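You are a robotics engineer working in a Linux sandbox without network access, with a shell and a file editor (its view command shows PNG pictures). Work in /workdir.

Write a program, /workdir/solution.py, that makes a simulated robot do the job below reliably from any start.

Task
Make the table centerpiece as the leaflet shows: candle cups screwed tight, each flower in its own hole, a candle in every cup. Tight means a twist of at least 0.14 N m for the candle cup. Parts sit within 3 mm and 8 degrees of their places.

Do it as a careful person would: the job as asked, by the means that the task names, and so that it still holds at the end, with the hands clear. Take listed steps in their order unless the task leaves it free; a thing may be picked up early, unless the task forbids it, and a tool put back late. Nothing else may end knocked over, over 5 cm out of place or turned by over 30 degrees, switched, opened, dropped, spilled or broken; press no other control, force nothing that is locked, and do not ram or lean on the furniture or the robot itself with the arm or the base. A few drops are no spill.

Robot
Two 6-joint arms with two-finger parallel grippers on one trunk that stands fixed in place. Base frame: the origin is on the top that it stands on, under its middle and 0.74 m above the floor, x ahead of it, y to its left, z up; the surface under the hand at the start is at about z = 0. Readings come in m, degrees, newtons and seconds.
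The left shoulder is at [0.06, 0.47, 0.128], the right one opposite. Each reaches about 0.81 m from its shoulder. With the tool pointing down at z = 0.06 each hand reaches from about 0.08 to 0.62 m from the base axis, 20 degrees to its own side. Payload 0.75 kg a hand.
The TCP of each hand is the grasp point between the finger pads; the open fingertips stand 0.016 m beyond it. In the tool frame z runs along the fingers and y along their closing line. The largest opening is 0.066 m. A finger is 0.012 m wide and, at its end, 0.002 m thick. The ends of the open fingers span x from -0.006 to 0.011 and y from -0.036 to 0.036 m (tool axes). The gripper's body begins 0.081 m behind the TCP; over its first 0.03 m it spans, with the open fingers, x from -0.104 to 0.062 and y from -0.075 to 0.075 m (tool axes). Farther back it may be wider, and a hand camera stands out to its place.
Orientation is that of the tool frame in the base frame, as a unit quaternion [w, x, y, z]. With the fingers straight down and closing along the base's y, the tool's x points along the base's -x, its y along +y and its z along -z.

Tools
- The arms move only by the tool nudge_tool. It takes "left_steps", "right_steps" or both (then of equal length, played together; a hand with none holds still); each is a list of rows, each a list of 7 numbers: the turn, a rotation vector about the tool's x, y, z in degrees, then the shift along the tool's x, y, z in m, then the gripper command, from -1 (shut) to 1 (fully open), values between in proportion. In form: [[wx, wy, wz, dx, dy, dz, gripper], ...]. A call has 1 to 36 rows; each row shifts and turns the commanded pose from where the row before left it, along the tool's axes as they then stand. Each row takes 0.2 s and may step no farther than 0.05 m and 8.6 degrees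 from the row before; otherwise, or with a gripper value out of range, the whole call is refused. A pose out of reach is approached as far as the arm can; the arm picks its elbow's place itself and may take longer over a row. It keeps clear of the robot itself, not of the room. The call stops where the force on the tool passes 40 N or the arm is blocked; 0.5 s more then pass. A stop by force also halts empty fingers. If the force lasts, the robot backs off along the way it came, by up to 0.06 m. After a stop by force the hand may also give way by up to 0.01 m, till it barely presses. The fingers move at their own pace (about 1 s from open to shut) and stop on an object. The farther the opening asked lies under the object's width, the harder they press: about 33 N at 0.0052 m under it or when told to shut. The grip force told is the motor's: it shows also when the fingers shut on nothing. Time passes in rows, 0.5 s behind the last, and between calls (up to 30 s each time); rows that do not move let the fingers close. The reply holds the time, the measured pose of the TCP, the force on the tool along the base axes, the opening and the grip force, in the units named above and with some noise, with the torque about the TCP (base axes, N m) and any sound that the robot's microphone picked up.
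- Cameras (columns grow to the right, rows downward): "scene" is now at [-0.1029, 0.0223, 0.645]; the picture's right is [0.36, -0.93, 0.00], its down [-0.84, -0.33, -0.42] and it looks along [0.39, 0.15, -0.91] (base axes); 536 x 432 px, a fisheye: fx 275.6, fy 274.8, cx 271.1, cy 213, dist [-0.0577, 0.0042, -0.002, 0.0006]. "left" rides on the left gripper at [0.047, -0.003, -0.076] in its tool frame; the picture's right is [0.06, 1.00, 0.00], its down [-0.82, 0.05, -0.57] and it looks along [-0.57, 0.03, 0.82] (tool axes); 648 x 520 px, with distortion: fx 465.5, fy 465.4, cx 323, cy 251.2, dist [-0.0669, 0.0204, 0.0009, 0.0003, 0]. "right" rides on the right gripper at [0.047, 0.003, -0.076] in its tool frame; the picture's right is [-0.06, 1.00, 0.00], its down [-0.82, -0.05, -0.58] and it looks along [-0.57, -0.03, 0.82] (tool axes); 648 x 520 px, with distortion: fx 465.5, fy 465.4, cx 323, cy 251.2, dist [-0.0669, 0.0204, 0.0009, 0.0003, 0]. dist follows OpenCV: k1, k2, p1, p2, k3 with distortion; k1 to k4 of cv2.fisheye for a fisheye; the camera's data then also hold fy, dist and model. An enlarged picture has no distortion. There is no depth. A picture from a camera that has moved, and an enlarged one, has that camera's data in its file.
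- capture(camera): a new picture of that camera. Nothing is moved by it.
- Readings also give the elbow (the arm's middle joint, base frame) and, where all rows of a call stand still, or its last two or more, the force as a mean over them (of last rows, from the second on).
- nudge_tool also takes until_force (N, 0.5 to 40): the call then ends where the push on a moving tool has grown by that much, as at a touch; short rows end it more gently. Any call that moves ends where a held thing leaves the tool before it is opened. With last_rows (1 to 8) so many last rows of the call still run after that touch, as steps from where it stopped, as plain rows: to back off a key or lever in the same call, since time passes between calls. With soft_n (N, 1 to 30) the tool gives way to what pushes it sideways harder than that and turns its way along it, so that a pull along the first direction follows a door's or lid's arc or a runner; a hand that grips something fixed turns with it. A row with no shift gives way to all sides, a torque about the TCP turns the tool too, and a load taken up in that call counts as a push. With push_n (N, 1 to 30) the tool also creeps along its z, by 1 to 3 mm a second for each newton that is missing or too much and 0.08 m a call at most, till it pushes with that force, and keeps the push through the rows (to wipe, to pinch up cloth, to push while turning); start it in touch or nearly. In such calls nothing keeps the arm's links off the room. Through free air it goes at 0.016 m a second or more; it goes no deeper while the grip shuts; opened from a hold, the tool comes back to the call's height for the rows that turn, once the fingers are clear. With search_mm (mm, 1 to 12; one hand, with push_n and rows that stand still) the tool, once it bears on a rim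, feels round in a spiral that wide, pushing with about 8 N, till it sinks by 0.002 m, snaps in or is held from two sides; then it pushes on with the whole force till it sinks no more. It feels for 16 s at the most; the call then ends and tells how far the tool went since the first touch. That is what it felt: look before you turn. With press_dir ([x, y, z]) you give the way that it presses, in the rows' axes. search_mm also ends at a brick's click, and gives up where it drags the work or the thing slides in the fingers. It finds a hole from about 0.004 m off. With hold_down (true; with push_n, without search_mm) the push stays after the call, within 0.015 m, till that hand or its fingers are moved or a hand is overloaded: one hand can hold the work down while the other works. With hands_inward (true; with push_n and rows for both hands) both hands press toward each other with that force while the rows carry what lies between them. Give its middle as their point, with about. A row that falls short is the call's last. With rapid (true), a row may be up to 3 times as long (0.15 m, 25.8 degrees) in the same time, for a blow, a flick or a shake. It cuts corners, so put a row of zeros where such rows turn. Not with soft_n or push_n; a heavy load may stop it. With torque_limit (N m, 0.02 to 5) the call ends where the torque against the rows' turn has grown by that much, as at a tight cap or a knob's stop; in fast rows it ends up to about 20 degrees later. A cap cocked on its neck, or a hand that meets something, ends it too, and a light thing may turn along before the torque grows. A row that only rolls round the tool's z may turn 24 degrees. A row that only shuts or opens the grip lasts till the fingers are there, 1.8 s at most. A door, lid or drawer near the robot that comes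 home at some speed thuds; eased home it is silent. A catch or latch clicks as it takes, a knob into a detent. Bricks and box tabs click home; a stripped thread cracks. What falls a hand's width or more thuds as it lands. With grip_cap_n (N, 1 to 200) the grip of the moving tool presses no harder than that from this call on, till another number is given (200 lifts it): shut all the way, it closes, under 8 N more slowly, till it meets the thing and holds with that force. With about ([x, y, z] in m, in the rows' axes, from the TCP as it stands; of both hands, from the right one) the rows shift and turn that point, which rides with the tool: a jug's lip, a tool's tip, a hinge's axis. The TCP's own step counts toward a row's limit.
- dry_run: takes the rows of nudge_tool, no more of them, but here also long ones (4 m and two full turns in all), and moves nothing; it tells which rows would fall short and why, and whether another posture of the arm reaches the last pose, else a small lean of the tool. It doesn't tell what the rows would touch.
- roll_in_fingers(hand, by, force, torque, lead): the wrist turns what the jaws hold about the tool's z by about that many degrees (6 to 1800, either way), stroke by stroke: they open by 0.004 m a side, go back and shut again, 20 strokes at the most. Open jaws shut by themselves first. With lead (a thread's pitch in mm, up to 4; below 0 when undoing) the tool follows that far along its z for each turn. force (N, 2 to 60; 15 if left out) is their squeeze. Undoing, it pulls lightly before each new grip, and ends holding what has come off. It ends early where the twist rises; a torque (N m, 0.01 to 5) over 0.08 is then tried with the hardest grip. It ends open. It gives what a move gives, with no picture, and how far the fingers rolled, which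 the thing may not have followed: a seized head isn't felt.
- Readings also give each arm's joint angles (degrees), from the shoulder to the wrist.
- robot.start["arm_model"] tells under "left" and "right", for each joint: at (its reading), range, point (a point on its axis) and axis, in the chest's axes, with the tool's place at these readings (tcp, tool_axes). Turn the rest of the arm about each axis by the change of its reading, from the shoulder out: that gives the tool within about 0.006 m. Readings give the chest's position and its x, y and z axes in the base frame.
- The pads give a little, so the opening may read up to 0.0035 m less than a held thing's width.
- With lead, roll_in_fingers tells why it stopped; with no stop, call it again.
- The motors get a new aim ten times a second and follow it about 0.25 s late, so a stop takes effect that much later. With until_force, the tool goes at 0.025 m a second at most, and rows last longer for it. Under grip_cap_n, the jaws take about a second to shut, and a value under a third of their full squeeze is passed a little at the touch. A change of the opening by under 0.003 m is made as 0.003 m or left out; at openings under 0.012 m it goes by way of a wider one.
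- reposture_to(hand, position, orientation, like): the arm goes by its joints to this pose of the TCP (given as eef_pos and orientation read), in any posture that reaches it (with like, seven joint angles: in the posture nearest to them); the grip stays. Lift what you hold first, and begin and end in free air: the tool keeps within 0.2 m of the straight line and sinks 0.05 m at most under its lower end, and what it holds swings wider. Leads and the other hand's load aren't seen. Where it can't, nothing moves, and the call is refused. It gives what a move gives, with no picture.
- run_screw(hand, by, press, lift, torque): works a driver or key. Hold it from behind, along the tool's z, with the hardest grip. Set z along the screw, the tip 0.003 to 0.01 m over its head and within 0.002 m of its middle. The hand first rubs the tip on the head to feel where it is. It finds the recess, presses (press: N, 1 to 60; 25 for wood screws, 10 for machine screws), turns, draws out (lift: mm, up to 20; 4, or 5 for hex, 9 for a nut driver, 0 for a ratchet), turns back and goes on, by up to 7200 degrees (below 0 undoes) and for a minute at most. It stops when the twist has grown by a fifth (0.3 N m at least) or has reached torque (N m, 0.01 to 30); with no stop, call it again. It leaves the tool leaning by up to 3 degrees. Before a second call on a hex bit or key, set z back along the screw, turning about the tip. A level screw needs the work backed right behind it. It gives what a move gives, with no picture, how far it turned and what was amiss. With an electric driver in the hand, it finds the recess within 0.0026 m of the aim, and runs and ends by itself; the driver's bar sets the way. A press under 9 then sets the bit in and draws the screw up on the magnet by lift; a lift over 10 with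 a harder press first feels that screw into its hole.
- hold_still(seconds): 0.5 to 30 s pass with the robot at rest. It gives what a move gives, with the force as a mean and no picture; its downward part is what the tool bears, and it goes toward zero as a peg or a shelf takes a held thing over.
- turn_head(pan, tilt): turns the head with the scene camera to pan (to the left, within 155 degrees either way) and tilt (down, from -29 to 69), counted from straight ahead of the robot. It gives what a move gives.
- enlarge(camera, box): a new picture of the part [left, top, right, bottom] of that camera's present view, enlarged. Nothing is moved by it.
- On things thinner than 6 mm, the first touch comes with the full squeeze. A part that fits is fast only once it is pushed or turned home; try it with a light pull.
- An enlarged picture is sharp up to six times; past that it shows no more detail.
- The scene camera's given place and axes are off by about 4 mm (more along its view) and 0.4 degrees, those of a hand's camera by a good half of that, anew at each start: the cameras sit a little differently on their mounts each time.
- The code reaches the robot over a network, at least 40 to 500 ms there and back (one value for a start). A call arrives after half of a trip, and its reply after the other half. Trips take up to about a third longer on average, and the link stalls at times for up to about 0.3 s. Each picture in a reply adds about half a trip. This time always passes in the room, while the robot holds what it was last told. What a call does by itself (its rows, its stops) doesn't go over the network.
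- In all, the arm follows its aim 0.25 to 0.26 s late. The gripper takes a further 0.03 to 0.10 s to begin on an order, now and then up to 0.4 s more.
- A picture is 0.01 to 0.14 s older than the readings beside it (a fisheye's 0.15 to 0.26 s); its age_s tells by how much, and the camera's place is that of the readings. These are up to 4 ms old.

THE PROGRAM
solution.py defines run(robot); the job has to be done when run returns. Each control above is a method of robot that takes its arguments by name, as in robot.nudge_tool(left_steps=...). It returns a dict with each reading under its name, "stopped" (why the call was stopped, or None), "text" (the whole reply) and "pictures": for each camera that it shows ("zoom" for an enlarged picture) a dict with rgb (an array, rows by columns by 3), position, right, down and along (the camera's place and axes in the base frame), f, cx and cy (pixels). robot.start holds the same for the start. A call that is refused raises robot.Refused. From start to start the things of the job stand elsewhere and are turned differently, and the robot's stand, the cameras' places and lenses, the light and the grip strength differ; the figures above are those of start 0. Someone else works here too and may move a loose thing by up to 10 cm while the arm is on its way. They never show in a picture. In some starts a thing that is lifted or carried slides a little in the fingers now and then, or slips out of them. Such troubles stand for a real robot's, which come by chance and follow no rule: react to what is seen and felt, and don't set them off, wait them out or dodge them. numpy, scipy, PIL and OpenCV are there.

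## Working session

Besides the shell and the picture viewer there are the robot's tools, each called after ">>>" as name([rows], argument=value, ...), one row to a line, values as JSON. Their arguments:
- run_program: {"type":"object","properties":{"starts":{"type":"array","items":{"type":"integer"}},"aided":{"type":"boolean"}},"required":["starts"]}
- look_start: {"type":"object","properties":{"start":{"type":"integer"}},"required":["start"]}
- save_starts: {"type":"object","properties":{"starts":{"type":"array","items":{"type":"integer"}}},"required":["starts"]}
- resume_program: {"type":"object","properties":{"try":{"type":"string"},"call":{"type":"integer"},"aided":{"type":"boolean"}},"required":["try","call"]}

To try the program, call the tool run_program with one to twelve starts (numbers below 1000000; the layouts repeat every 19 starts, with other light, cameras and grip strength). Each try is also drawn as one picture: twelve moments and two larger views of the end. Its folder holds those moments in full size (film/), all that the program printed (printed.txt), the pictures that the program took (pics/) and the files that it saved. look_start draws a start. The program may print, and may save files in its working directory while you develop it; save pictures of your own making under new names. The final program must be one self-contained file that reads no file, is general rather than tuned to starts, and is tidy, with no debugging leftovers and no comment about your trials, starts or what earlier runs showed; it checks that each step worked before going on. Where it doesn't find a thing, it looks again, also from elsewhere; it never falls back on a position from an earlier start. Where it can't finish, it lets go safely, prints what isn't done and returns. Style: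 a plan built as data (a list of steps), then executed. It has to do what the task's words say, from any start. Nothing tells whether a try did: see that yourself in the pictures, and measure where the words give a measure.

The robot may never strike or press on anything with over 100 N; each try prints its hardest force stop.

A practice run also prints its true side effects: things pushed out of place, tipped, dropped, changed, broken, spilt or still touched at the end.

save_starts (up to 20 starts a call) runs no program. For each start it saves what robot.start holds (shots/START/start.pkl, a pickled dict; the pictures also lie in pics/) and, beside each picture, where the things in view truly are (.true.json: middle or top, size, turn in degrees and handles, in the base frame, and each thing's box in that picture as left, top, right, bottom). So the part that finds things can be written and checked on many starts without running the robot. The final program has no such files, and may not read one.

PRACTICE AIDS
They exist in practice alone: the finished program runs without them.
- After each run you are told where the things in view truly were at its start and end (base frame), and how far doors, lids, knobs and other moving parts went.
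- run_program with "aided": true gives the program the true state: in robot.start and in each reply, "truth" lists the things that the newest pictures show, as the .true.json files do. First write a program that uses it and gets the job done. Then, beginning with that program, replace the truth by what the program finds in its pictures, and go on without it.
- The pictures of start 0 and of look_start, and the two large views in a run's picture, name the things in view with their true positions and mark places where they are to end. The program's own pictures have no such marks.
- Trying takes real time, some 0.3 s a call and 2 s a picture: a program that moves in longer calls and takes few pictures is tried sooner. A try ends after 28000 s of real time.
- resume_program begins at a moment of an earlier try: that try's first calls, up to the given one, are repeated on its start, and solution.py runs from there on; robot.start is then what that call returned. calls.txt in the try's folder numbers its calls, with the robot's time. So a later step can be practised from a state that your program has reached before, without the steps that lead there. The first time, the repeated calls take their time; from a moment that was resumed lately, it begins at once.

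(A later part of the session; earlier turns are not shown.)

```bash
        low, high = balls[..., :3].reshape(-1, 3).min(0), balls[..., :3].reshape(-1, 3).max(0)
        others = others[((others[:, :3] > low - 0.13) & (others[:, :3] < high + 0.13)).all(1)]
        return np.minimum(gap, ball_gap(balls, others)) if len(others) else gap

    def in_sight(self, origins, point, without=()):
        """Whether nothing stands between the origins and the point."""
        share = np.array([0.012, 0.02, 0.03, 0.045, 0.06, 0.08, 0.1, 0.125, 0.15])[:, None]
        steps = point + unit(origins - point)[..., None, :] * share
        return self.gaps(np.concatenate([steps, 0 * steps[..., :1]], -1), without).min(-1)


# ---------------------------------------------------------------- moving and looking

class Body:
    """The robot's controls: moves that keep clear of the room, and pictures with true poses."""

    def __init__(self, robot):
        self.robot = robot
        self.arms = [Arm(side, robot.start) for side in ("left", "right")]
        self.room = Room(self.arms)
        self.scene_lens = robot.start["pictures"]["scene"]
        self.scene_error = np.eye(4)
        self.chance = np.random.default_rng(0)

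    def other(self, arm):
        return self.arms[arm is self.arms[0]]

    def call(self, control, **arguments):
        try:
            reply = getattr(self.robot, control)(**arguments)
        except self.robot.Refused as refusal:
            raise Setback(f"{control} was refused: {refusal}") from None
        if "left_eef_pos" in reply:
            for arm in self.arms:
                arm.read(reply)
        return reply

    def turn_head(self, pan, tilt):
        self.call("turn_head", pan=pan, tilt=tilt)
        self.scene_lens = self.call("capture", camera="scene")["pictures"]["scene"]

    def picture(self, arm=None, points=None):
        """A picture of the points (else of the whole view) by that arm's camera (else by the head's)."""
        lens = self.scene_lens if arm is None else arm.lens
        pose = camera_pose(lens) @ self.scene_error if arm is None else arm.pose @ arm.eye
        box = [0, 0, *lens["rgb"].shape[1::-1]] if points is None else lens_box(lens, pose, points)
        data = self.call("enlarge", camera="scene" if arm is None else arm.side, box=box)["pictures"]["zoom"]
        if arm is None:
            return Picture(data, camera_pose(data) @ self.scene_error)
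        told = camera_pose(data) @ invert(arm.mount)
        picture = Picture(data, arm.corrected(told, arm.told_q, arm.offset) @ arm.eye)
        picture.told = told
        return picture

    def reset_aim(self, arm):
        """Makes the commanded pose known again; rows only count from it."""
        x, y, z, w = Rotation.from_matrix(arm.told[:3, :3]).as_quat()
        aim, like = arm.told, np.insert(arm.told_q * arm.signs / DEG, 2, 0)
        try:
            reply = self.call("reposture_to", hand=arm.side, position=aim[:3, 3].tolist(),
                              orientation=[float(w), float(x), float(y), float(z)], like=like.tolist())
        except Setback:
            return
        arm.aim, arm.aim_known = aim, not reply["stopped"]

    def send(self, arm, aims, **options):
        """Commands these poses one after the other; gives why the robot stopped, if it did."""
        rows, last = [], arm.aim
        for aim in aims:
            step = to_vector(invert(last) @ aim)
            count = int(max(length(step[:3]) / (8.5 * DEG), length(step[3:]) / 0.049)) + 1
            for part in last @ from_vector(step * np.arange(1, count + 1)[:, None] / count):
                step = to_vector(invert(last) @ part)
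                rows.append(([*(step[:3] / DEG).tolist(), *step[3:].tolist(), arm.grip], part))
                last = part
        for first in range(0, len(rows), 36):
            chunk = rows[first:first + 36]
            reply = self.call("nudge_tool", **{arm.side + "_steps": [row for row, _ in chunk]}, **options)
            arm.aim = chunk[-1][1]
            if reply["stopped"] or np.abs(arm.lag()).max() > 7 * DEG:
                arm.aim, arm.aim_known = arm.told, False
                return reply["stopped"] or "the arm fell short of its aim"
        return None

    def follow(self, arm, path, local=False):
        """Takes the joints along the path, leading each by the lag of its friction."""
        start, lag = arm.q, arm.lag()
        steps = np.diff(path, axis=0, prepend=start[None])
        headings, heading, run = [], arm.heading, np.zeros(6)
        for step in steps:
            new = np.where(np.abs(step) > 0.02 * DEG, np.sign(step), heading)
            run, heading = np.where(new == heading, run, 0) + np.abs(step), new
            headings.append(heading)
        headings = np.array(headings)
        leads = arm.expected_lag(path, headings)
        if local:
            leads = lag + 0.85 * (leads - arm.expected_lag(start, arm.heading))
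        stopped = self.send(arm, arm.tool(path - arm.offset + leads))
        arm.heading = heading
        if stopped:
            raise Setback(stopped)
        if arm.aim_known and not local:
            arm.learn_lag(run > 2.5 * DEG)

    def set_grip(self, arm, opening, force=200):
        arm.grip = float(np.clip(2 * opening / FULL_OPENING - 1, -1, 1))
        self.send(arm, [arm.aim], grip_cap_n=force)

    def clearance(self, arm, q, opening=None, load=None, without=(), floor=0.0, alone=False):
        """The arm's least gap to the room and (unless alone) to the other arm as it stands."""
        other = self.other(arm)
        extra = None if alone else other.balls(other.q)
        return self.room.gaps(arm.balls(q, opening, load), without, floor, extra).min(-1)

    def leg(self, arm, start, end, step=0.04):
        """Joints along a straight line between two postures, a row apart."""
        poses = arm.tool(np.linspace(start, end, 13))
        moves = to_vector(invert(poses[:-1]) @ poses[1:])
        rows = max(length(moves[:, :3]).max() / (7.5 * DEG), length(moves[:, 3:]).max() / step)
        return np.linspace(start, end, int(12 * rows) + 2)[1:]

    def route(self, arm, goal):
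        """Postures to pass on a clear way to the goal, or None."""
        start, floor = arm.q, 0.05
        ends = np.array([start, goal])
        end_gaps, end_points = self.clearance(arm, ends, floor=floor), arm.tool(ends)[:, :3, 3]

        def free(a, b):
            q = np.linspace(a, b, int(np.abs((b - a) * [3, 3, 2, 1.5, 1.5, 1]).max() / (5 * DEG)) + 3)
            away = length(arm.tool(q)[:, None, :3, 3] - end_points)
            need = np.minimum((end_gaps - 0.003 + 0.25 * away).min(1), 0.022)
            return all((self.clearance(arm, q[part], floor=floor) >= need[part]).all()
                       for part in (slice(2, None, 5), slice(None)) if len(q[part]))

        if free(start, goal):
            return [goal]
        raised = []
        for q in ends:
            lifted, ok = arm.solve(shift(UP * np.array([0.05, 0.1, 0.16])[:, None]) @ arm.tool(q))
            backed = q + np.array([8, 16, 28])[:, None] * DEG * np.array([0, -1, 0.3, 0, 0, 0])
            ways = [way for way in (*lifted[ok], *backed[arm.allows(backed)]) if np.abs(way - q).max() < 60 * DEG]
            raised.append([q] + [way for way in ways if free(q, way)])
        pairs = sorted(itertools.product(*raised), key=lambda pair: travel(start, pair[0]) + travel(pair[1], goal))
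        for a, b in pairs[1:16]:
            if free(a, b):
                return [a, b, goal]
        for spread in (15, 30, 50):
            vias = start + self.chance.uniform(0, 1, (150, 6)) * (goal - start)
            vias += self.chance.normal([0, -0.7, 0, 0, 0, 0], 1, (150, 6)) * spread * DEG
            vias = vias[arm.allows(vias)]
            vias = vias[self.clearance(arm, vias, floor=floor) > 0.03] if len(vias) else vias
            for via in sorted(vias, key=lambda q: travel(start, q) + travel(q, goal))[:25]:
                a = next((q for q in raised[0] if free(q, via)), None)
                b = None if a is None else next((q for q in raised[1] if free(via, q)), None)
                if b is not None:
                    return [a, via, b, goal]
        return None

    def go(self, arm, goal):
        """Moves through free air to a posture."""
        if not arm.aim_known and self.clearance(arm, arm.q) > 0.02:
            self.reset_aim(arm)
        stops = self.route(arm, goal)
        if stops is None:
            raise Setback("no clear way for the " + arm.side + " arm")
        legs = [self.leg(arm, a, b) for a, b in zip([arm.q] + stops, stops) if np.abs(a - b).max() > 0.01 * DEG]
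        if legs:
            self.follow(arm, np.concatenate([np.concatenate([leg, leg[-1:]]) for leg in legs])[:-1])
        if not arm.aim_known:
            self.reset_aim(arm)

    def slide(self, arm, pose, step=0.012):
        """Moves the tool along a straight line to a pose close by."""
        here, q = arm.pose, arm.q
        move = to_vector(invert(here) @ pose)
        count = int(max(length(move[3:]) / step, length(move[:3]) / (6 * DEG))) + 1
        path = []
        for part in here @ from_vector(move * np.arange(1, count + 1)[:, None] / count):
            q = q + (arm.solve(part)[0] - q + np.pi) % (2 * np.pi) - np.pi
            path.append(q)
        if np.abs(np.diff([arm.q] + path, axis=0)).max() > 30 * DEG:
            raise Setback("the " + arm.side + " arm cannot follow a straight line there")
        self.follow(arm, np.array(path), local=True)

    def settle(self, arm, pose, point=(0, 0, 0), across=0.7 * MM, lengthwise=1.5 * MM, axis=UP, tries=7):
        """Brings a point of the tool exactly to where it lies in that pose; gives whether it got there."""
        for attempt in range(tries + 1):
            miss, tilt = carry(pose, point) - carry(arm.pose, point), to_vector(pose @ invert(arm.pose))[:3]
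            weights = np.eye(3) / across + np.outer(axis, axis) * (1 / lengthwise - 1 / across)
            if length(weights @ miss) < 1 and length(tilt) < 1.5 * DEG:
                return True
            if attempt == tries:
                return False
            q = arm.q
            nudged = arm.tool(q + 1e-4 * np.eye(6))
            effect = np.concatenate([weights @ (carry(nudged, point) - carry(arm.tool(q), point)).T,
                                     to_vector(nudged @ invert(arm.tool(q)))[:, :3].T / (2 * DEG)]) / 1e-4
            wanted = np.concatenate([weights @ miss, tilt / (2 * DEG)])
            best = None
            for still in ([], [1], [2], [1, 2]):
                stiffness = np.full(6, 1 / (4 * DEG))
                stiffness[still] = 1e6
                step = np.linalg.solve(effect.T @ effect + np.diag(stiffness ** 2), effect.T @ wanted)
                reverses = (step * arm.heading < -0.02 * DEG) @ [0.1, 1.2, 0.8, 0.1, 0.1, 0]
                cost = length(effect @ step - wanted) + 0.5 * reverses
                if best is None or cost < best[0]:
                    best = cost, step
            self.follow(arm, (q + best[1])[None], local=True)

    def park(self, arm):
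        """Takes the arm to the side, out of the head's view of the table and the other arm's way."""
        home = arm.solve(shift([arm.shoulder[0] + 0.2, arm.shoulder[1], 0.3]) @ turn(1, np.pi))[0]
        home[5] = np.clip(arm.q[5], -40 * DEG, 40 * DEG)
        if np.abs(arm.q - home)[:5].max() > 6 * DEG:
            self.go(arm, home)

    def viewpoints(self, arm, point, distances, leans):
        """Postures from which the hand camera looks at the point past its fingers, with the camera's places."""
        distance, lean, heading, roll = mesh(distances, leans, np.arange(0, 360, 30) * DEG, np.arange(0, 360, 30) * DEG)
        camera = (shift(point) @ turn(2, heading) @ turn(1, np.pi - lean) @ turn(2, roll)
                  @ shift(-UP * distance[:, None]) @ turn(0, -8 * DEG))
        q, ok = arm.solve(camera @ invert(arm.eye))
        return q[ok], camera[ok, :3, 3]


def travel(start, end):
    """A measure of the time that a move between two postures takes."""
    return length((end - start) * [1.6, 1.6, 1.2, 1, 1, 0.8])

E
cat > src/70_survey.py <<'E'

# ---------------------------------------------------------------- getting to know the place

def corners(centre, half):
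    return centre + np.stack(mesh(*[(-1, 1)] * 3), 1) * half


class Surveyor(Body):
    """Finds the planter, calibrates the robot on it and keeps the map of the table."""

    def find_planter(self):
        for pan, tilt in ((0, 60), (12, 52), (-12, 66)):
            self.turn_head(pan, tilt)
            pose = rough_planter(self.picture(points=corners([0.3, 0, 0], [0.3, 0.42, 0])))
            if pose is not None:
                picture = self.picture(points=carry(pose, corners(0, [0.19, 0.1, 0])))
                rings = find_rings(picture, pose)
                if rings is not None:
                    self.room.planter = Planter(picture, pose, rings)
                    return picture, rings
        raise Setback("the planter was not found")

    def sight_planter(self, arm, count):
        """Looks at the planter from postures that differ as much as they can."""
        planter, options = self.room.planter, []
        for x in (-0.08, 0, 0.08):
            options.append(self.viewpoints(arm, carry(planter.pose, [x, 0, 0]), (0.24, 0.33), DEG * np.array([15, 32, 48]))[0])
        options = self.chance.permutation(np.concatenate(options))[:500]
        options = options[(self.clearance(arm, options) > 0.03) & (arm.strain(options) < 0.5)]
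        scaled, chosen = options * [2, 2, 2, 1.5, 1.5, 0.6], [0]
        for _ in range(min(count, len(options)) - 1):
            chosen.append(np.argmax(length(scaled[:, None] - scaled[chosen]).min(1)))
        left, found = list(options[chosen]), []
        while left:
            goal = left.pop(int(np.argmin(travel(arm.q, np.array(left)))))
            try:
                self.go(arm, goal)
            except Setback:
                continue
            picture = self.picture(arm)
            located = planter.locate(picture)
            if located is not None and len(located[1]) >= 40:
                found.append((picture, (picture.told, arm.told_q, located[0], located[1].mean(0))))
        self.park(arm)
        return found

    def get_ready(self):
        for arm in self.arms:
            self.reset_aim(arm)
            self.park(arm)
        picture, rings = self.find_planter()
        planter, found = self.room.planter, {}
        for arm in self.arms:
            found[arm.side] = self.sight_planter(arm, 9)
            if len(found[arm.side]) < 6:
                found[arm.side] += self.sight_planter(arm, 9)
            if len(found[arm.side]) < 4:
                raise Setback("the " + arm.side + " camera could not be calibrated")
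        sightings = {side: [sighting for _, sighting in views] for side, views in found.items()}
        planter.pose, misses = calibrate(self.arms, sightings, planter.pose)
        self.scene_error = invert(picture.pose) @ fit_camera(
            picture, carry(planter.pose, rings[0]), rings[1], picture.pose, np.array([0.4 * DEG] * 3 + [0.005] * 3))
        views = [view for side in found for view in found[side]]
        for view, sighting in views:
            view.pose = planter.pose @ sighting[2]
        note("calib", misses=misses, sightings=sightings, arms=[(a.offset, a.mount_error) for a in self.arms], planter=planter.pose, scene=self.scene_error)
        return [view for view, _ in views]

E
cat > dev/harness.py <<'E'

# ---- dev harness
import os, pickle, signal, sys, time, traceback
_LOG = []
_T0 = time.time()
_ST = {"n": 0, "t": 0.0, "body": None}
def note(tag, **data):
    _LOG.append(dict(tag=tag, n=_ST["n"], t=_ST["t"], **data))
def say(*a):
    np.set_printoptions(suppress=True, precision=4, linewidth=200)
    with open("log.txt", "a") as f:
        print(f"[{_ST['n']} {_ST['t']:.0f}s {time.time()-_T0:.0f}r]", *a, file=f)
def _save():
    pickle.dump(_LOG, open("log.pkl", "wb"))
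def _dog(*a):
    print("WATCHDOG", flush=True); say("WATCHDOG", "".join(traceback.format_stack()[-6:])); _save(); os._exit(3)
class _Spy:
    def __init__(self, robot):
        self._r, self.start, self.Refused = robot, robot.start, robot.Refused
    def __getattr__(self, name):
        def f(**k):
            try:
                r = getattr(self._r, name)(**k)
            except self.Refused as e:
                say("REFUSED", name, e); raise
            _ST["n"] += 1; _ST["t"] = r.get("time", _ST["t"]); _ST["last"] = r
            note("call", name=name, k=k, r={a: b for a, b in r.items() if a != "pictures"})
            if r.get("stopped"): say("STOPPED", r["stopped"])
            s = [l for l in r["text"].split("\n") if "sound" in l or "heard" in l or "microphone" in l]
            if s: say("SOUND", s)
            return r
        return f
_picture = Body.picture
def _spy_picture(self, arm=None, points=None):
    p = _picture(self, arm, points); p.n = _ST["n"]; p.truth = _ST["last"].get("truth")
    note("pic", cam=arm.side if arm else "scene", pose=p.pose, f=p.focus, c=p.centre, truth=p.truth,
         arms=[(a.q, a.opening) for a in self.arms])
    return p
Body.picture = _spy_picture
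_follow = Body.follow
def _spy_follow(self, arm, path, local=False):
    q0 = arm.q; _follow(self, arm, path, local)
    note("follow", side=arm.side, q0=q0, goal=path[-1], q=arm.q, lag=arm.lag(), heading=arm.heading, local=local, rows=len(path), known=arm.aim_known)
Body.follow = _spy_follow
def run(robot):
    signal.signal(signal.SIGALRM, _dog); signal.alarm(LIMIT)
    try:
        main(_Spy(robot))
    except Exception:
        say(traceback.format_exc()); print(traceback.format_exc()[-600:])
    say("end"); _save()
E
cat > build.py <<'E'
import glob,sys,re
s=''.join(open(f).read() for f in sorted(glob.glob('/workdir/src/*.py')))
if len(sys.argv)>1:
    s=s.replace('def run(robot):','def real_run(robot):')+open('/workdir/dev/harness.py').read()+'\n'+open(sys.argv[1]).read()
    open('/workdir/dev/sol.py','w').write(s)
else:
    s=''.join(l for l in s.splitlines(True) if not re.match(r'\s*(note|say)\(',l))
open('/workdir/solution.py','w').write(s.rstrip('\n')+'\n')
compile(s,'solution.py','exec');print(len(s.splitlines()),'lines')
E
cat > dev/exp4.py <<'E'
LIMIT=700
def main(robot):
    b=Surveyor(robot)
    b.get_ready()
    c=[e for e in _LOG if e['tag']=='calib'][0];m=c['misses'].reshape(-1,6)
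    say('views',len(m),'rms',m.std(0),'max',abs(m).max(0))
    for a in b.arms:say(a.offset/DEG,to_vector(a.mount_error)*[57.3,57.3,57.3,1e3,1e3,1e3])
    say('planter',b.room.planter.pose[:3,3],np.arctan2(*b.room.planter.pose[1::-1,0])/DEG,'scene',to_vector(b.scene_error)*[57.3,57.3,57.3,1e3,1e3,1e3])
    truth={}
    for x in(.14,.48):
        for y in(.42,0,-.42):
            p=b.picture(points=corners([x,y,0],[.19,.23,0]))
            for t in p.truth:truth[tuple(t['centre'])]=t
    b.picture(points=corners([.66,.05,.1],[.03,.25,.1]))
    note('truth',things=list(truth.values()))
    T=[t for t in truth.values() if 'pick' in t['name'] or 'candle' in t['name']]
    odd=[t for t in T if 'pick' in t['name'] and t['tilt'] not in(71,90)]
    rest=[T[i] for i in np.random.default_rng(int(abs(T[0]['centre'][0])*1e4)).permutation(len(T)) if T[i] not in odd]
    T=(odd+rest)[:6]
    for arm in b.arms:
        for t in T:
            P=np.array(t['centre'])
            if (P[1]>0)!=(arm.side=='left'):continue
            prev=None
            for k in range(2):
                q,eye=b.viewpoints(arm,P,(.27,),DEG*np.array([10,25,40]))
                ok=(b.clearance(arm,q)>.015)&(arm.strain(q)<.6) if len(q) else []
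                if prev is not None and len(q):ok&=angle_between(eye-P,prev-P)>30*DEG
                if not np.any(ok):say('no view',t['name'],P);break
                i=np.argmin(travel(arm.q,q)+100*~ok);prev=eye[i]
                try:b.go(arm,q[i])
                except Setback as e:say(e);break
                p=b.picture(arm,corners(P,[.055,.055,.03]));note('look',thing=t,k=k)
        for k in range(3):
            P=carry(b.room.planter.pose,[0,0,.17]);q,eye=b.viewpoints(arm,P,(.12,),DEG*np.array([40,55]))
            ok=(b.clearance(arm,q)>.03)&(arm.strain(q)<.5)&(arm.tool(q)[:,2,2]<-.85)
            if not ok.any():break
            g=b.chance.choice(q[ok]);b.go(arm,g);G=arm.tool(g);n=_ST['n'];pt=[.02,0,.05];e=[]
            for dz in(.03,.01,.005):
                G=shift([0,0,-dz])@G
                if not arm.solve(G)[1]:break
                b.slide(arm,G);e0=carry(G,pt)-carry(arm.pose,pt);n=_ST['n'];r=b.settle(arm,G,pt);say('settle',dz,e0*1e3,r,_ST['n']-n,(carry(G,pt)-carry(arm.pose,pt))*1e3)
        b.park(arm)
E
python3 build.py dev/exp4.py
cat > dev/fake.py <<'E'
import pickle,sys,numpy as np
sys.path.insert(0,'/workdir/dev')
from sol import *
import sol
class R:
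    Refused=KeyError
    def __init__(s,i):s.start=pickle.load(open(f'/workdir/shots/{i}/start.pkl','rb'))
if __name__=='__main__':
  for i in range(19):
    b=Surveyor(R(i));t=time.time();o=[]
    for a in b.arms:
        home=a.solve(shift([a.shoulder[0]+.2,a.shoulder[1],.3])@turn(1,np.pi))[0];r=b.route(a,home)
        o+=[round(float(b.clearance(a,a.q)),3),None if r is None else len(r),np.round(np.abs(a.tool(a.q)-a.told).max(),5),np.round(a.crook/DEG,2)]
    print(i,*o,round(time.time()-t,2))
E
timeout 100 python3 dev/fake.py
```

```text
888 lines
0 0.049 1 0.0 11.22 0.034 1 0.0 11.23 0.01
1 0.048 1 0.0 11.24 0.035 1 0.0 11.23 0.01
2 0.034 1 0.0 11.2 0.046 1 0.0 11.21 0.01
3 0.053 1 0.0 11.24 0.032 1 0.0 11.24 0.01
4 0.045 1 0.0 11.2 0.042 1 0.0 11.24 0.01
5 0.043 1 0.0 11.22 0.041 1 0.0 11.21 0.01
6 0.047 1 0.0 11.22 0.035 1 0.0 11.22 0.01
7 0.044 1 0.0 11.21 0.043 1 0.0 11.22 0.01
8 0.042 1 0.0 11.25 0.034 1 0.0 11.23 0.01
9 0.052 1 0.0 11.25 0.017 1 0.0 11.21 0.01
10 0.052 1 0.0 11.23 0.034 1 0.0 11.22 0.01
11 0.05 1 0.0 11.22 0.034 1 0.0 11.21 0.01
12 0.045 1 0.0 11.21 0.036 1 0.0 11.22 0.01
13 0.04 1 0.0 11.21 0.043 1 0.0 11.24 0.01
14 0.047 1 0.0 11.24 0.038 1 0.0 11.23 0.01
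15 0.045 1 0.0 11.24 0.036 1 0.0 11.22 0.01
16 0.035 1 0.0 11.23 0.052 1 0.0 11.22 0.01
17 0.038 1 0.0 11.22 0.036 1 0.0 11.22 0.01
18 0.047 1 0.0 11.22 0.034 1 0.0 11.22 0.01
```

```bash
cd /workdir; ls src dev runs; tail -5 solution.py; grep -n "while " solution.py
```

```text
dev:
cam0.py
exp1.py
exp2.py
exp3.py
exp4.py
fake.py
harness.py
kin0.py
plot.py
sol.py
t1.py
t2.py
t3.py
t4.py
t5.py
t6.py

runs:
002_start1
003_start0
004_start0
005_start0
006_start0
007_start14
008_start2
009_start2
010_start2

src:
10_geometry.py
20_arm.py
30_picture.py
40_planter.py
60_motion.py
70_survey.py
            for dz in(.03,.01,.005):
                G=shift([0,0,-dz])@G
                if not arm.solve(G)[1]:break
                b.slide(arm,G);e0=carry(G,pt)-carry(arm.pose,pt);n=_ST['n'];r=b.settle(arm,G,pt);say('settle',dz,e0*1e3,r,_ST['n']-n,(carry(G,pt)-carry(arm.pose,pt))*1e3)
        b.park(arm)
224:        """How far friction keeps each joint behind its command while it moves in that direction."""
759:        while left:
```

```bash
cd /workdir && ls && wc -l src/*.py dev/*.py
```

```text
build.py
dev
mont.py
pics
runs
shots
solution.py
src
start0
v
    89 src/10_geometry.py
   146 src/20_arm.py
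    87 src/30_picture.py
   126 src/40_planter.py
   277 src/60_motion.py
    68 src/70_survey.py
    19 dev/cam0.py
    32 dev/exp1.py
    52 dev/exp2.py
    24 dev/exp3.py
    43 dev/exp4.py
    14 dev/fake.py
    51 dev/harness.py
    71 dev/kin0.py
    15 dev/plot.py
   888 dev/sol.py
     9 dev/t1.py
    49 dev/t2.py
    29 dev/t3.py
    36 dev/t4.py
    17 dev/t5.py
    21 dev/t6.py
  2163 total
```

```bash
cd /workdir && cat src/10_geometry.py src/20_arm.py src/30_picture.py
```

```text
"""Builds the table centerpiece with two arms.

The leaflet's steps are a list (PLAN) that is worked off in order. The robot first
calibrates both arms and all cameras on the planter. It then finds each part in its
pictures, picks it up, passes it from hand to hand until it is held the right way for
its seat, measures it in the fingers, fits it, and looks whether it sits.
"""
import itertools
from dataclasses import dataclass

import cv2
import numpy as np
from scipy.optimize import least_squares
from scipy.spatial.transform import Rotation

DEG = np.pi / 180
MM = 0.001
UP = np.array([0.0, 0.0, 1.0])


class Setback(Exception):
    """A step did not work out; it may be tried again after a new look."""


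# ---------------------------------------------------------------- poses (4 x 4, also in stacks)

def turn(axis, angle):
    angle = np.asarray(angle, float)
    pose = np.zeros(angle.shape + (4, 4)) + np.eye(4)
    i, j = (axis + 1) % 3, (axis + 2) % 3
    pose[..., i, i] = pose[..., j, j] = np.cos(angle)
    pose[..., j, i], pose[..., i, j] = np.sin(angle), -np.sin(angle)
    return pose


def shift(vector):
    vector = np.asarray(vector, float)
    pose = np.zeros(vector.shape[:-1] + (4, 4)) + np.eye(4)
    pose[..., :3, 3] = vector
    return pose


def invert(pose):
    back = np.zeros_like(pose) + np.eye(4)
    back[..., :3, :3] = np.swapaxes(pose[..., :3, :3], -1, -2)
    back[..., :3, 3] = -(back[..., :3, :3] @ pose[..., :3, 3:])[..., 0]
    return back


def carry(pose, points):
    """Points (one, or rows of them) from the pose's axes into the outer ones."""
    points = np.asarray(points, float)
    origin = pose[..., :3, 3] if points.ndim == 1 else pose[..., None, :3, 3]
    return points @ np.swapaxes(pose[..., :3, :3], -1, -2) + origin


def to_vector(pose):
    return np.concatenate([Rotation.from_matrix(pose[..., :3, :3]).as_rotvec(), pose[..., :3, 3]], -1)


def from_vector(vector):
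    pose = shift(vector[..., 3:])
    pose[..., :3, :3] = Rotation.from_rotvec(vector[..., :3]).as_matrix()
    return pose


def length(vector):
    return np.linalg.norm(vector, axis=-1)


def unit(vector):
    return vector / (length(vector)[..., None] + 1e-12)


def angle_between(a, b):
    return np.arccos(np.clip(np.sum(unit(a) * unit(b), -1), -1, 1))


def along(origin, axis):
    """A pose at the origin whose z runs along the axis."""
    axis = unit(np.asarray(axis, float))
    heading, lean = np.arctan2(axis[..., 1], axis[..., 0]), np.arccos(np.clip(axis[..., 2], -1, 1))
    return shift(origin) @ turn(2, heading) @ turn(1, lean) @ turn(2, -heading)


def mesh(*values):
    """All combinations of the values, as one flat array for each."""
    return [grid.ravel() for grid in np.meshgrid(*values, indexing="ij")]


# ---------------------------------------------------------------- the arms

FULL_OPENING = 0.066
FINGER_BALLS = MM * np.array(  # x, z and radius; they touch the finger's inner face
    [(x, z, radius) for z, radius, xs in [
        (14.3, 1.7, (-2, 2.5, 7)), (8, 2.7, (-4, 2, 8)), (0, 4.3, (-6, 1.5, 9)), (-10, 6.3, (-8, 10)),
        (-22, 8.8, (-11, 11)), (-36, 11.6, (-14, 13)), (-50, 14.5, (-17, 14)), (-66, 16, (-8, 8))] for x in xs])
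PALM_BALLS = MM * np.array(  # x, y, z and radius: rail, camera, motor, bracket, wrist
    [(-6, y, -91, 25) for y in (-62, -37, -12, 12, 37, 62)]
    + [(50, 0, -85, 17), (30, 0, -88, 14), (-12, 0, -120, 32), (-58, 0, -122, 27), (-92, 0, -118, 35),
       (0, 0, -155, 40), (0, 0, -200, 42)])
HAND_BALLS = 2 * len(FINGER_BALLS) + len(PALM_BALLS)
USUAL_LAG = DEG * np.array([  # command minus reading by joint: plain, by direction, by reach, by both
    [0.0, -0.8, -0.5, 0.0, 0.0, 0.0], [0.15, 0.9, 0.5, 0.2, 0.25, 0.15],
    [0.0, -0.4, 0.0, 0.0, 0.0, 0.0], [0.0, 0.4, 0.0, 0.0, 0.0, 0.0]])


def hand_balls(opening):
    """Balls (x, y, z, radius in the tool's axes) that fill the hand."""
    x, z, radius = FINGER_BALLS.T
    fingers = [np.stack([x, side * (opening / 2 + radius), z, radius], 1) for side in (1, -1)]
    return np.concatenate(fingers + [PALM_BALLS])


def place_balls(pose, balls):
    centres = carry(pose, balls[:, :3])
    return np.concatenate([centres, np.broadcast_to(balls[:, 3:], centres.shape[:-1] + (1,))], -1)


class Arm:
    """Kinematics, calibration and state of one arm. Joints q and poses are the true ones."""

    def __init__(self, side, start):
        model = start["arm_model"][side]
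        used = [0, 1, 3, 4, 5, 6]
        shoulder, elbow, wrist = (np.array(model["point"][i]) for i in (1, 3, 5))
        axes, tcp = np.array(model["axis"]), np.array(model["tcp"])
        self.side, self.used = side, used
        self.signs = np.sign([axes[0, 2], 1, 1, axes[4] @ (wrist - elbow), 1, axes[6] @ (tcp - wrist)])
        self.shoulder = shoulder + [0, 0, start["chest position"][2]]
        self.upper, self.fore, self.hand = length(elbow - shoulder), length(wrist - elbow), length(tcp - wrist)
        self.crook = model["at"][3] * DEG - angle_between(elbow - shoulder, wrist - elbow)
        self.low, self.high = (np.array(model["range"])[used] * DEG + [8 * DEG, -8 * DEG]).T
        self.low[2], self.low[4] = self.crook + 16 * DEG, 14 * DEG
        self.offset = np.zeros(6)
        self.mount_error = np.eye(4)
        self.read(start)
        self.lens = start["pictures"][side]
        self.mount = invert(self.told) @ camera_pose(self.lens)
        self.aim, self.aim_known = self.told, False
        self.heading = np.zeros(6)
        self.lag_sums = [np.eye(4) * np.ones((6, 1, 1)), USUAL_LAG.T.copy()]
        self.grip = 1.0
        self.held = self.hold = None

    def read(self, reply):
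        w, x, y, z = reply[self.side + "_orientation"]
        self.told = shift(reply[self.side + "_eef_pos"])
        self.told[:3, :3] = Rotation.from_quat([x, y, z, w]).as_matrix()
        self.told_q = np.array(reply[self.side + "_joint angles"])[self.used] * self.signs * DEG
        self.opening = reply[self.side + "_gripper_width"]
        self.force = np.array(reply.get(self.side + "_mean force", reply[self.side + "_force"]))
        self.torque = np.array(reply[self.side + "_ft_torque"])

    def corrected(self, told, told_q, offset):
        return told @ invert(self.tool(told_q)) @ self.tool(told_q + offset)

    @property
    def pose(self):
        return self.corrected(self.told, self.told_q, self.offset)

    @property
    def q(self):
        return self.joints_at(self.pose, self.told_q + self.offset)

    @property
    def eye(self):
        """The hand camera in the tool's axes."""
        return self.mount @ self.mount_error

    def links(self, q):
        upper = shift(self.shoulder) @ turn(2, q[..., 0]) @ turn(1, q[..., 1] + self.crook)
        fore = upper @ shift(UP * self.upper) @ turn(1, q[..., 2] - self.crook)
        wrist = fore @ shift(UP * self.fore) @ turn(2, q[..., 3]) @ turn(1, q[..., 4]) @ turn(2, q[..., 5])
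        return upper, fore, wrist @ shift(UP * self.hand)

    def tool(self, q):
        return self.links(q)[2]

    def solve(self, pose):
        """Joints for tool poses (elbow up, wrist not flipped), and whether they are within range."""
        wrist = pose[..., :3, 3] - self.hand * pose[..., :3, 2] - self.shoulder
        cosine = (length(wrist) ** 2 - self.upper ** 2 - self.fore ** 2) / (2 * self.upper * self.fore)
        bend = np.arccos(np.clip(cosine, -1, 1))
        swing = np.arctan2(wrist[..., 1], wrist[..., 0])
        lean = (np.arctan2(length(wrist[..., :2]), wrist[..., 2])
                - np.arctan2(self.fore * np.sin(bend), self.upper + self.fore * np.cos(bend)))
        rest = turn(1, -lean - bend) @ turn(2, -swing) @ pose
        q = np.stack([swing, lean - self.crook, bend + self.crook, np.arctan2(rest[..., 1, 2], rest[..., 0, 2]),
                      np.arccos(np.clip(rest[..., 2, 2], -1, 1)), np.arctan2(rest[..., 2, 1], -rest[..., 2, 0])], -1)
        return q, self.allows(q)

    def allows(self, q):
        return ((q > self.low) & (q < self.high)).all(-1)

    def joints_at(self, pose, near):
        q = self.solve(pose)[0]
        q = near + (q - near + np.pi) % (2 * np.pi) - np.pi
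        return q if np.abs(q - near).max() < 15 * DEG else near

    def strain(self, q):
        """0 in an easy posture, growing to about 1 for each joint at its limit."""
        room = np.minimum(q - self.low, self.high - q) / (DEG * np.array([15, 15, 20, 30, 15, 20]))
        return (np.clip(1 - room, 0, 1) ** 2).sum(-1)

    def balls(self, q, opening=None, load=None):
        """Balls that fill hand, load and links. Without an opening: the hand and its load as they are."""
        if opening is None:
            opening = self.opening
            load = None if self.held is None else place_balls(self.hold, self.held.shape.balls)
        hand = hand_balls(opening) if load is None else np.concatenate([hand_balls(opening), load])
        upper, fore, tool = self.links(q)
        fore_balls = np.array([(0, 0, z, 0.045) for z in np.linspace(0, self.fore - 0.05, 6)])
        upper_balls = np.array([(0, 0, z, 0.045) for z in np.linspace(0.14, self.upper - 0.055, 3)])
        return np.concatenate([place_balls(tool, hand), place_balls(fore, fore_balls),
                               place_balls(upper, upper_balls)], -2)

    def lag_terms(self, q, heading):
        reach = length(self.links(q)[1][..., :2, 2] * self.fore + self.links(q)[1][..., :2, 3] - self.shoulder[:2])
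        reach = np.broadcast_to((reach[..., None] - 0.35) / 0.2, np.shape(heading))
        return np.stack([np.ones_like(reach), heading, reach, heading * reach], -1)

    def expected_lag(self, q, heading):
        """How far friction keeps each joint behind its command while it moves in that direction."""
        weights = np.linalg.solve(self.lag_sums[0], self.lag_sums[1][..., None])[..., 0]
        return (self.lag_terms(q, heading) * weights).sum(-1)

    def lag(self):
        return self.joints_at(self.aim, self.told_q) - self.joints_at(self.told, self.told_q)

    def learn_lag(self, moved):
        terms = self.lag_terms(self.q, self.heading) * moved[:, None]
        self.lag_sums[0] += terms[:, :, None] * terms[:, None, :]
        self.lag_sums[1] += terms * self.lag()[:, None]


# ---------------------------------------------------------------- pictures

def camera_pose(data):
    pose = shift(data["position"])
    pose[:3, :3] = Rotation.from_matrix(np.array([data["right"], data["down"], data["along"]]).T).as_matrix()
    return pose


def lens_box(lens, pose, points):
    """The box in a camera's raw view that holds the points."""
    local = carry(invert(pose), points)
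    off_axis = np.minimum(np.arctan2(length(local[:, :2]), local[:, 2]), 1.2)
    radius = off_axis if lens["model"] == "fisheye" else np.tan(np.minimum(off_axis, 0.9))
    radius = radius * (1 + lens["dist"][0] * radius ** 2 + lens["dist"][1] * radius ** 4)
    pixels = [lens["cx"], lens["cy"]] + lens["f"] * radius[:, None] * unit(local[:, :2])
    size = np.array(lens["rgb"].shape[1::-1])
    first = np.clip(np.floor(pixels.min(0)), 0, size - 40)
    last = np.clip(np.ceil(pixels.max(0)), first + 40, size)
    return [int(value) for value in (*first, *last)]


class Picture:
    """An enlarged picture (free of distortion) with the true pose of its camera."""

    def __init__(self, data, pose):
        self.rgb, self.pose = np.ascontiguousarray(data["rgb"]), pose
        self.focus, self.centre = data["f"], np.array([data["cx"], data["cy"]])
        self.size = np.array(self.rgb.shape[1::-1])

    @property
    def origin(self):
        return self.pose[:3, 3]

    def project(self, points, pose=None):
        local = carry(invert(self.pose if pose is None else pose), points)
        return self.centre + self.focus * local[..., :2] / np.maximum(local[..., 2:], 1e-3)

    def shows(self, points, border=0):
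        pixels = self.project(points)
        return ((pixels >= border) & (pixels <= self.size - 1 - border)).all(-1)

    def rays(self, pixels):
        flat = (np.asarray(pixels, float) - self.centre) / self.focus
        return unit(np.concatenate([flat, np.ones_like(flat[..., :1])], -1) @ self.pose[:3, :3].T)

    def at_height(self, pixels, height):
        rays = self.rays(pixels)
        return self.origin + rays * (height - self.origin[2]) / np.minimum(rays[..., 2:], -0.02)

    def scale(self, point):
        """Pixels for each metre at that point."""
        return self.focus / max((point - self.origin) @ self.pose[:3, 2], 0.02)

    def sample(self, layer, pixels):
        pixels = np.asarray(pixels, np.float32)
        return cv2.remap(layer, pixels[..., 0], pixels[..., 1], cv2.INTER_LINEAR)

    def flatten(self, plane, half_size, step, pose=None):
        """The picture as it lies on a plane; columns run along the plane's x, rows along its y."""
        x, y = np.meshgrid(*[np.arange(-half, half + step / 2, step) for half in half_size])
        points = carry(plane, np.stack([x, y, 0 * x], -1))
        blur = 0.4 * step * self.scale(plane[:3, 3])
        source = cv2.GaussianBlur(self.rgb, (0, 0), min(blur, 3)) if blur > 0.6 else self.rgb
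        return self.sample(source, self.project(points, pose))


def blobs(mask, least=1):
    """The connected parts of a mask, each as its pixels (column, row), largest first."""
    _, labels, stats, _ = cv2.connectedComponentsWithStats(mask.astype(np.uint8))
    found = []
    for label in np.argsort(-stats[:, 4]):
        left, top, width, height, area = stats[label]
        if label and area >= least:
            found.append(np.argwhere(labels[top:top + height, left:left + width] == label)[:, ::-1] + [left, top])
    return found


def morph(mask, operation, radius):
    size = 2 * max(int(round(radius)), 1) + 1
    kernel = cv2.getStructuringElement(cv2.MORPH_ELLIPSE, (size, size))
    return cv2.morphologyEx(mask.astype(np.uint8), operation, kernel) > 0


def log_colour(rgb, blur=1.0):
    return np.log(cv2.GaussianBlur(rgb.astype(np.float32), (0, 0), blur) + 4)
```

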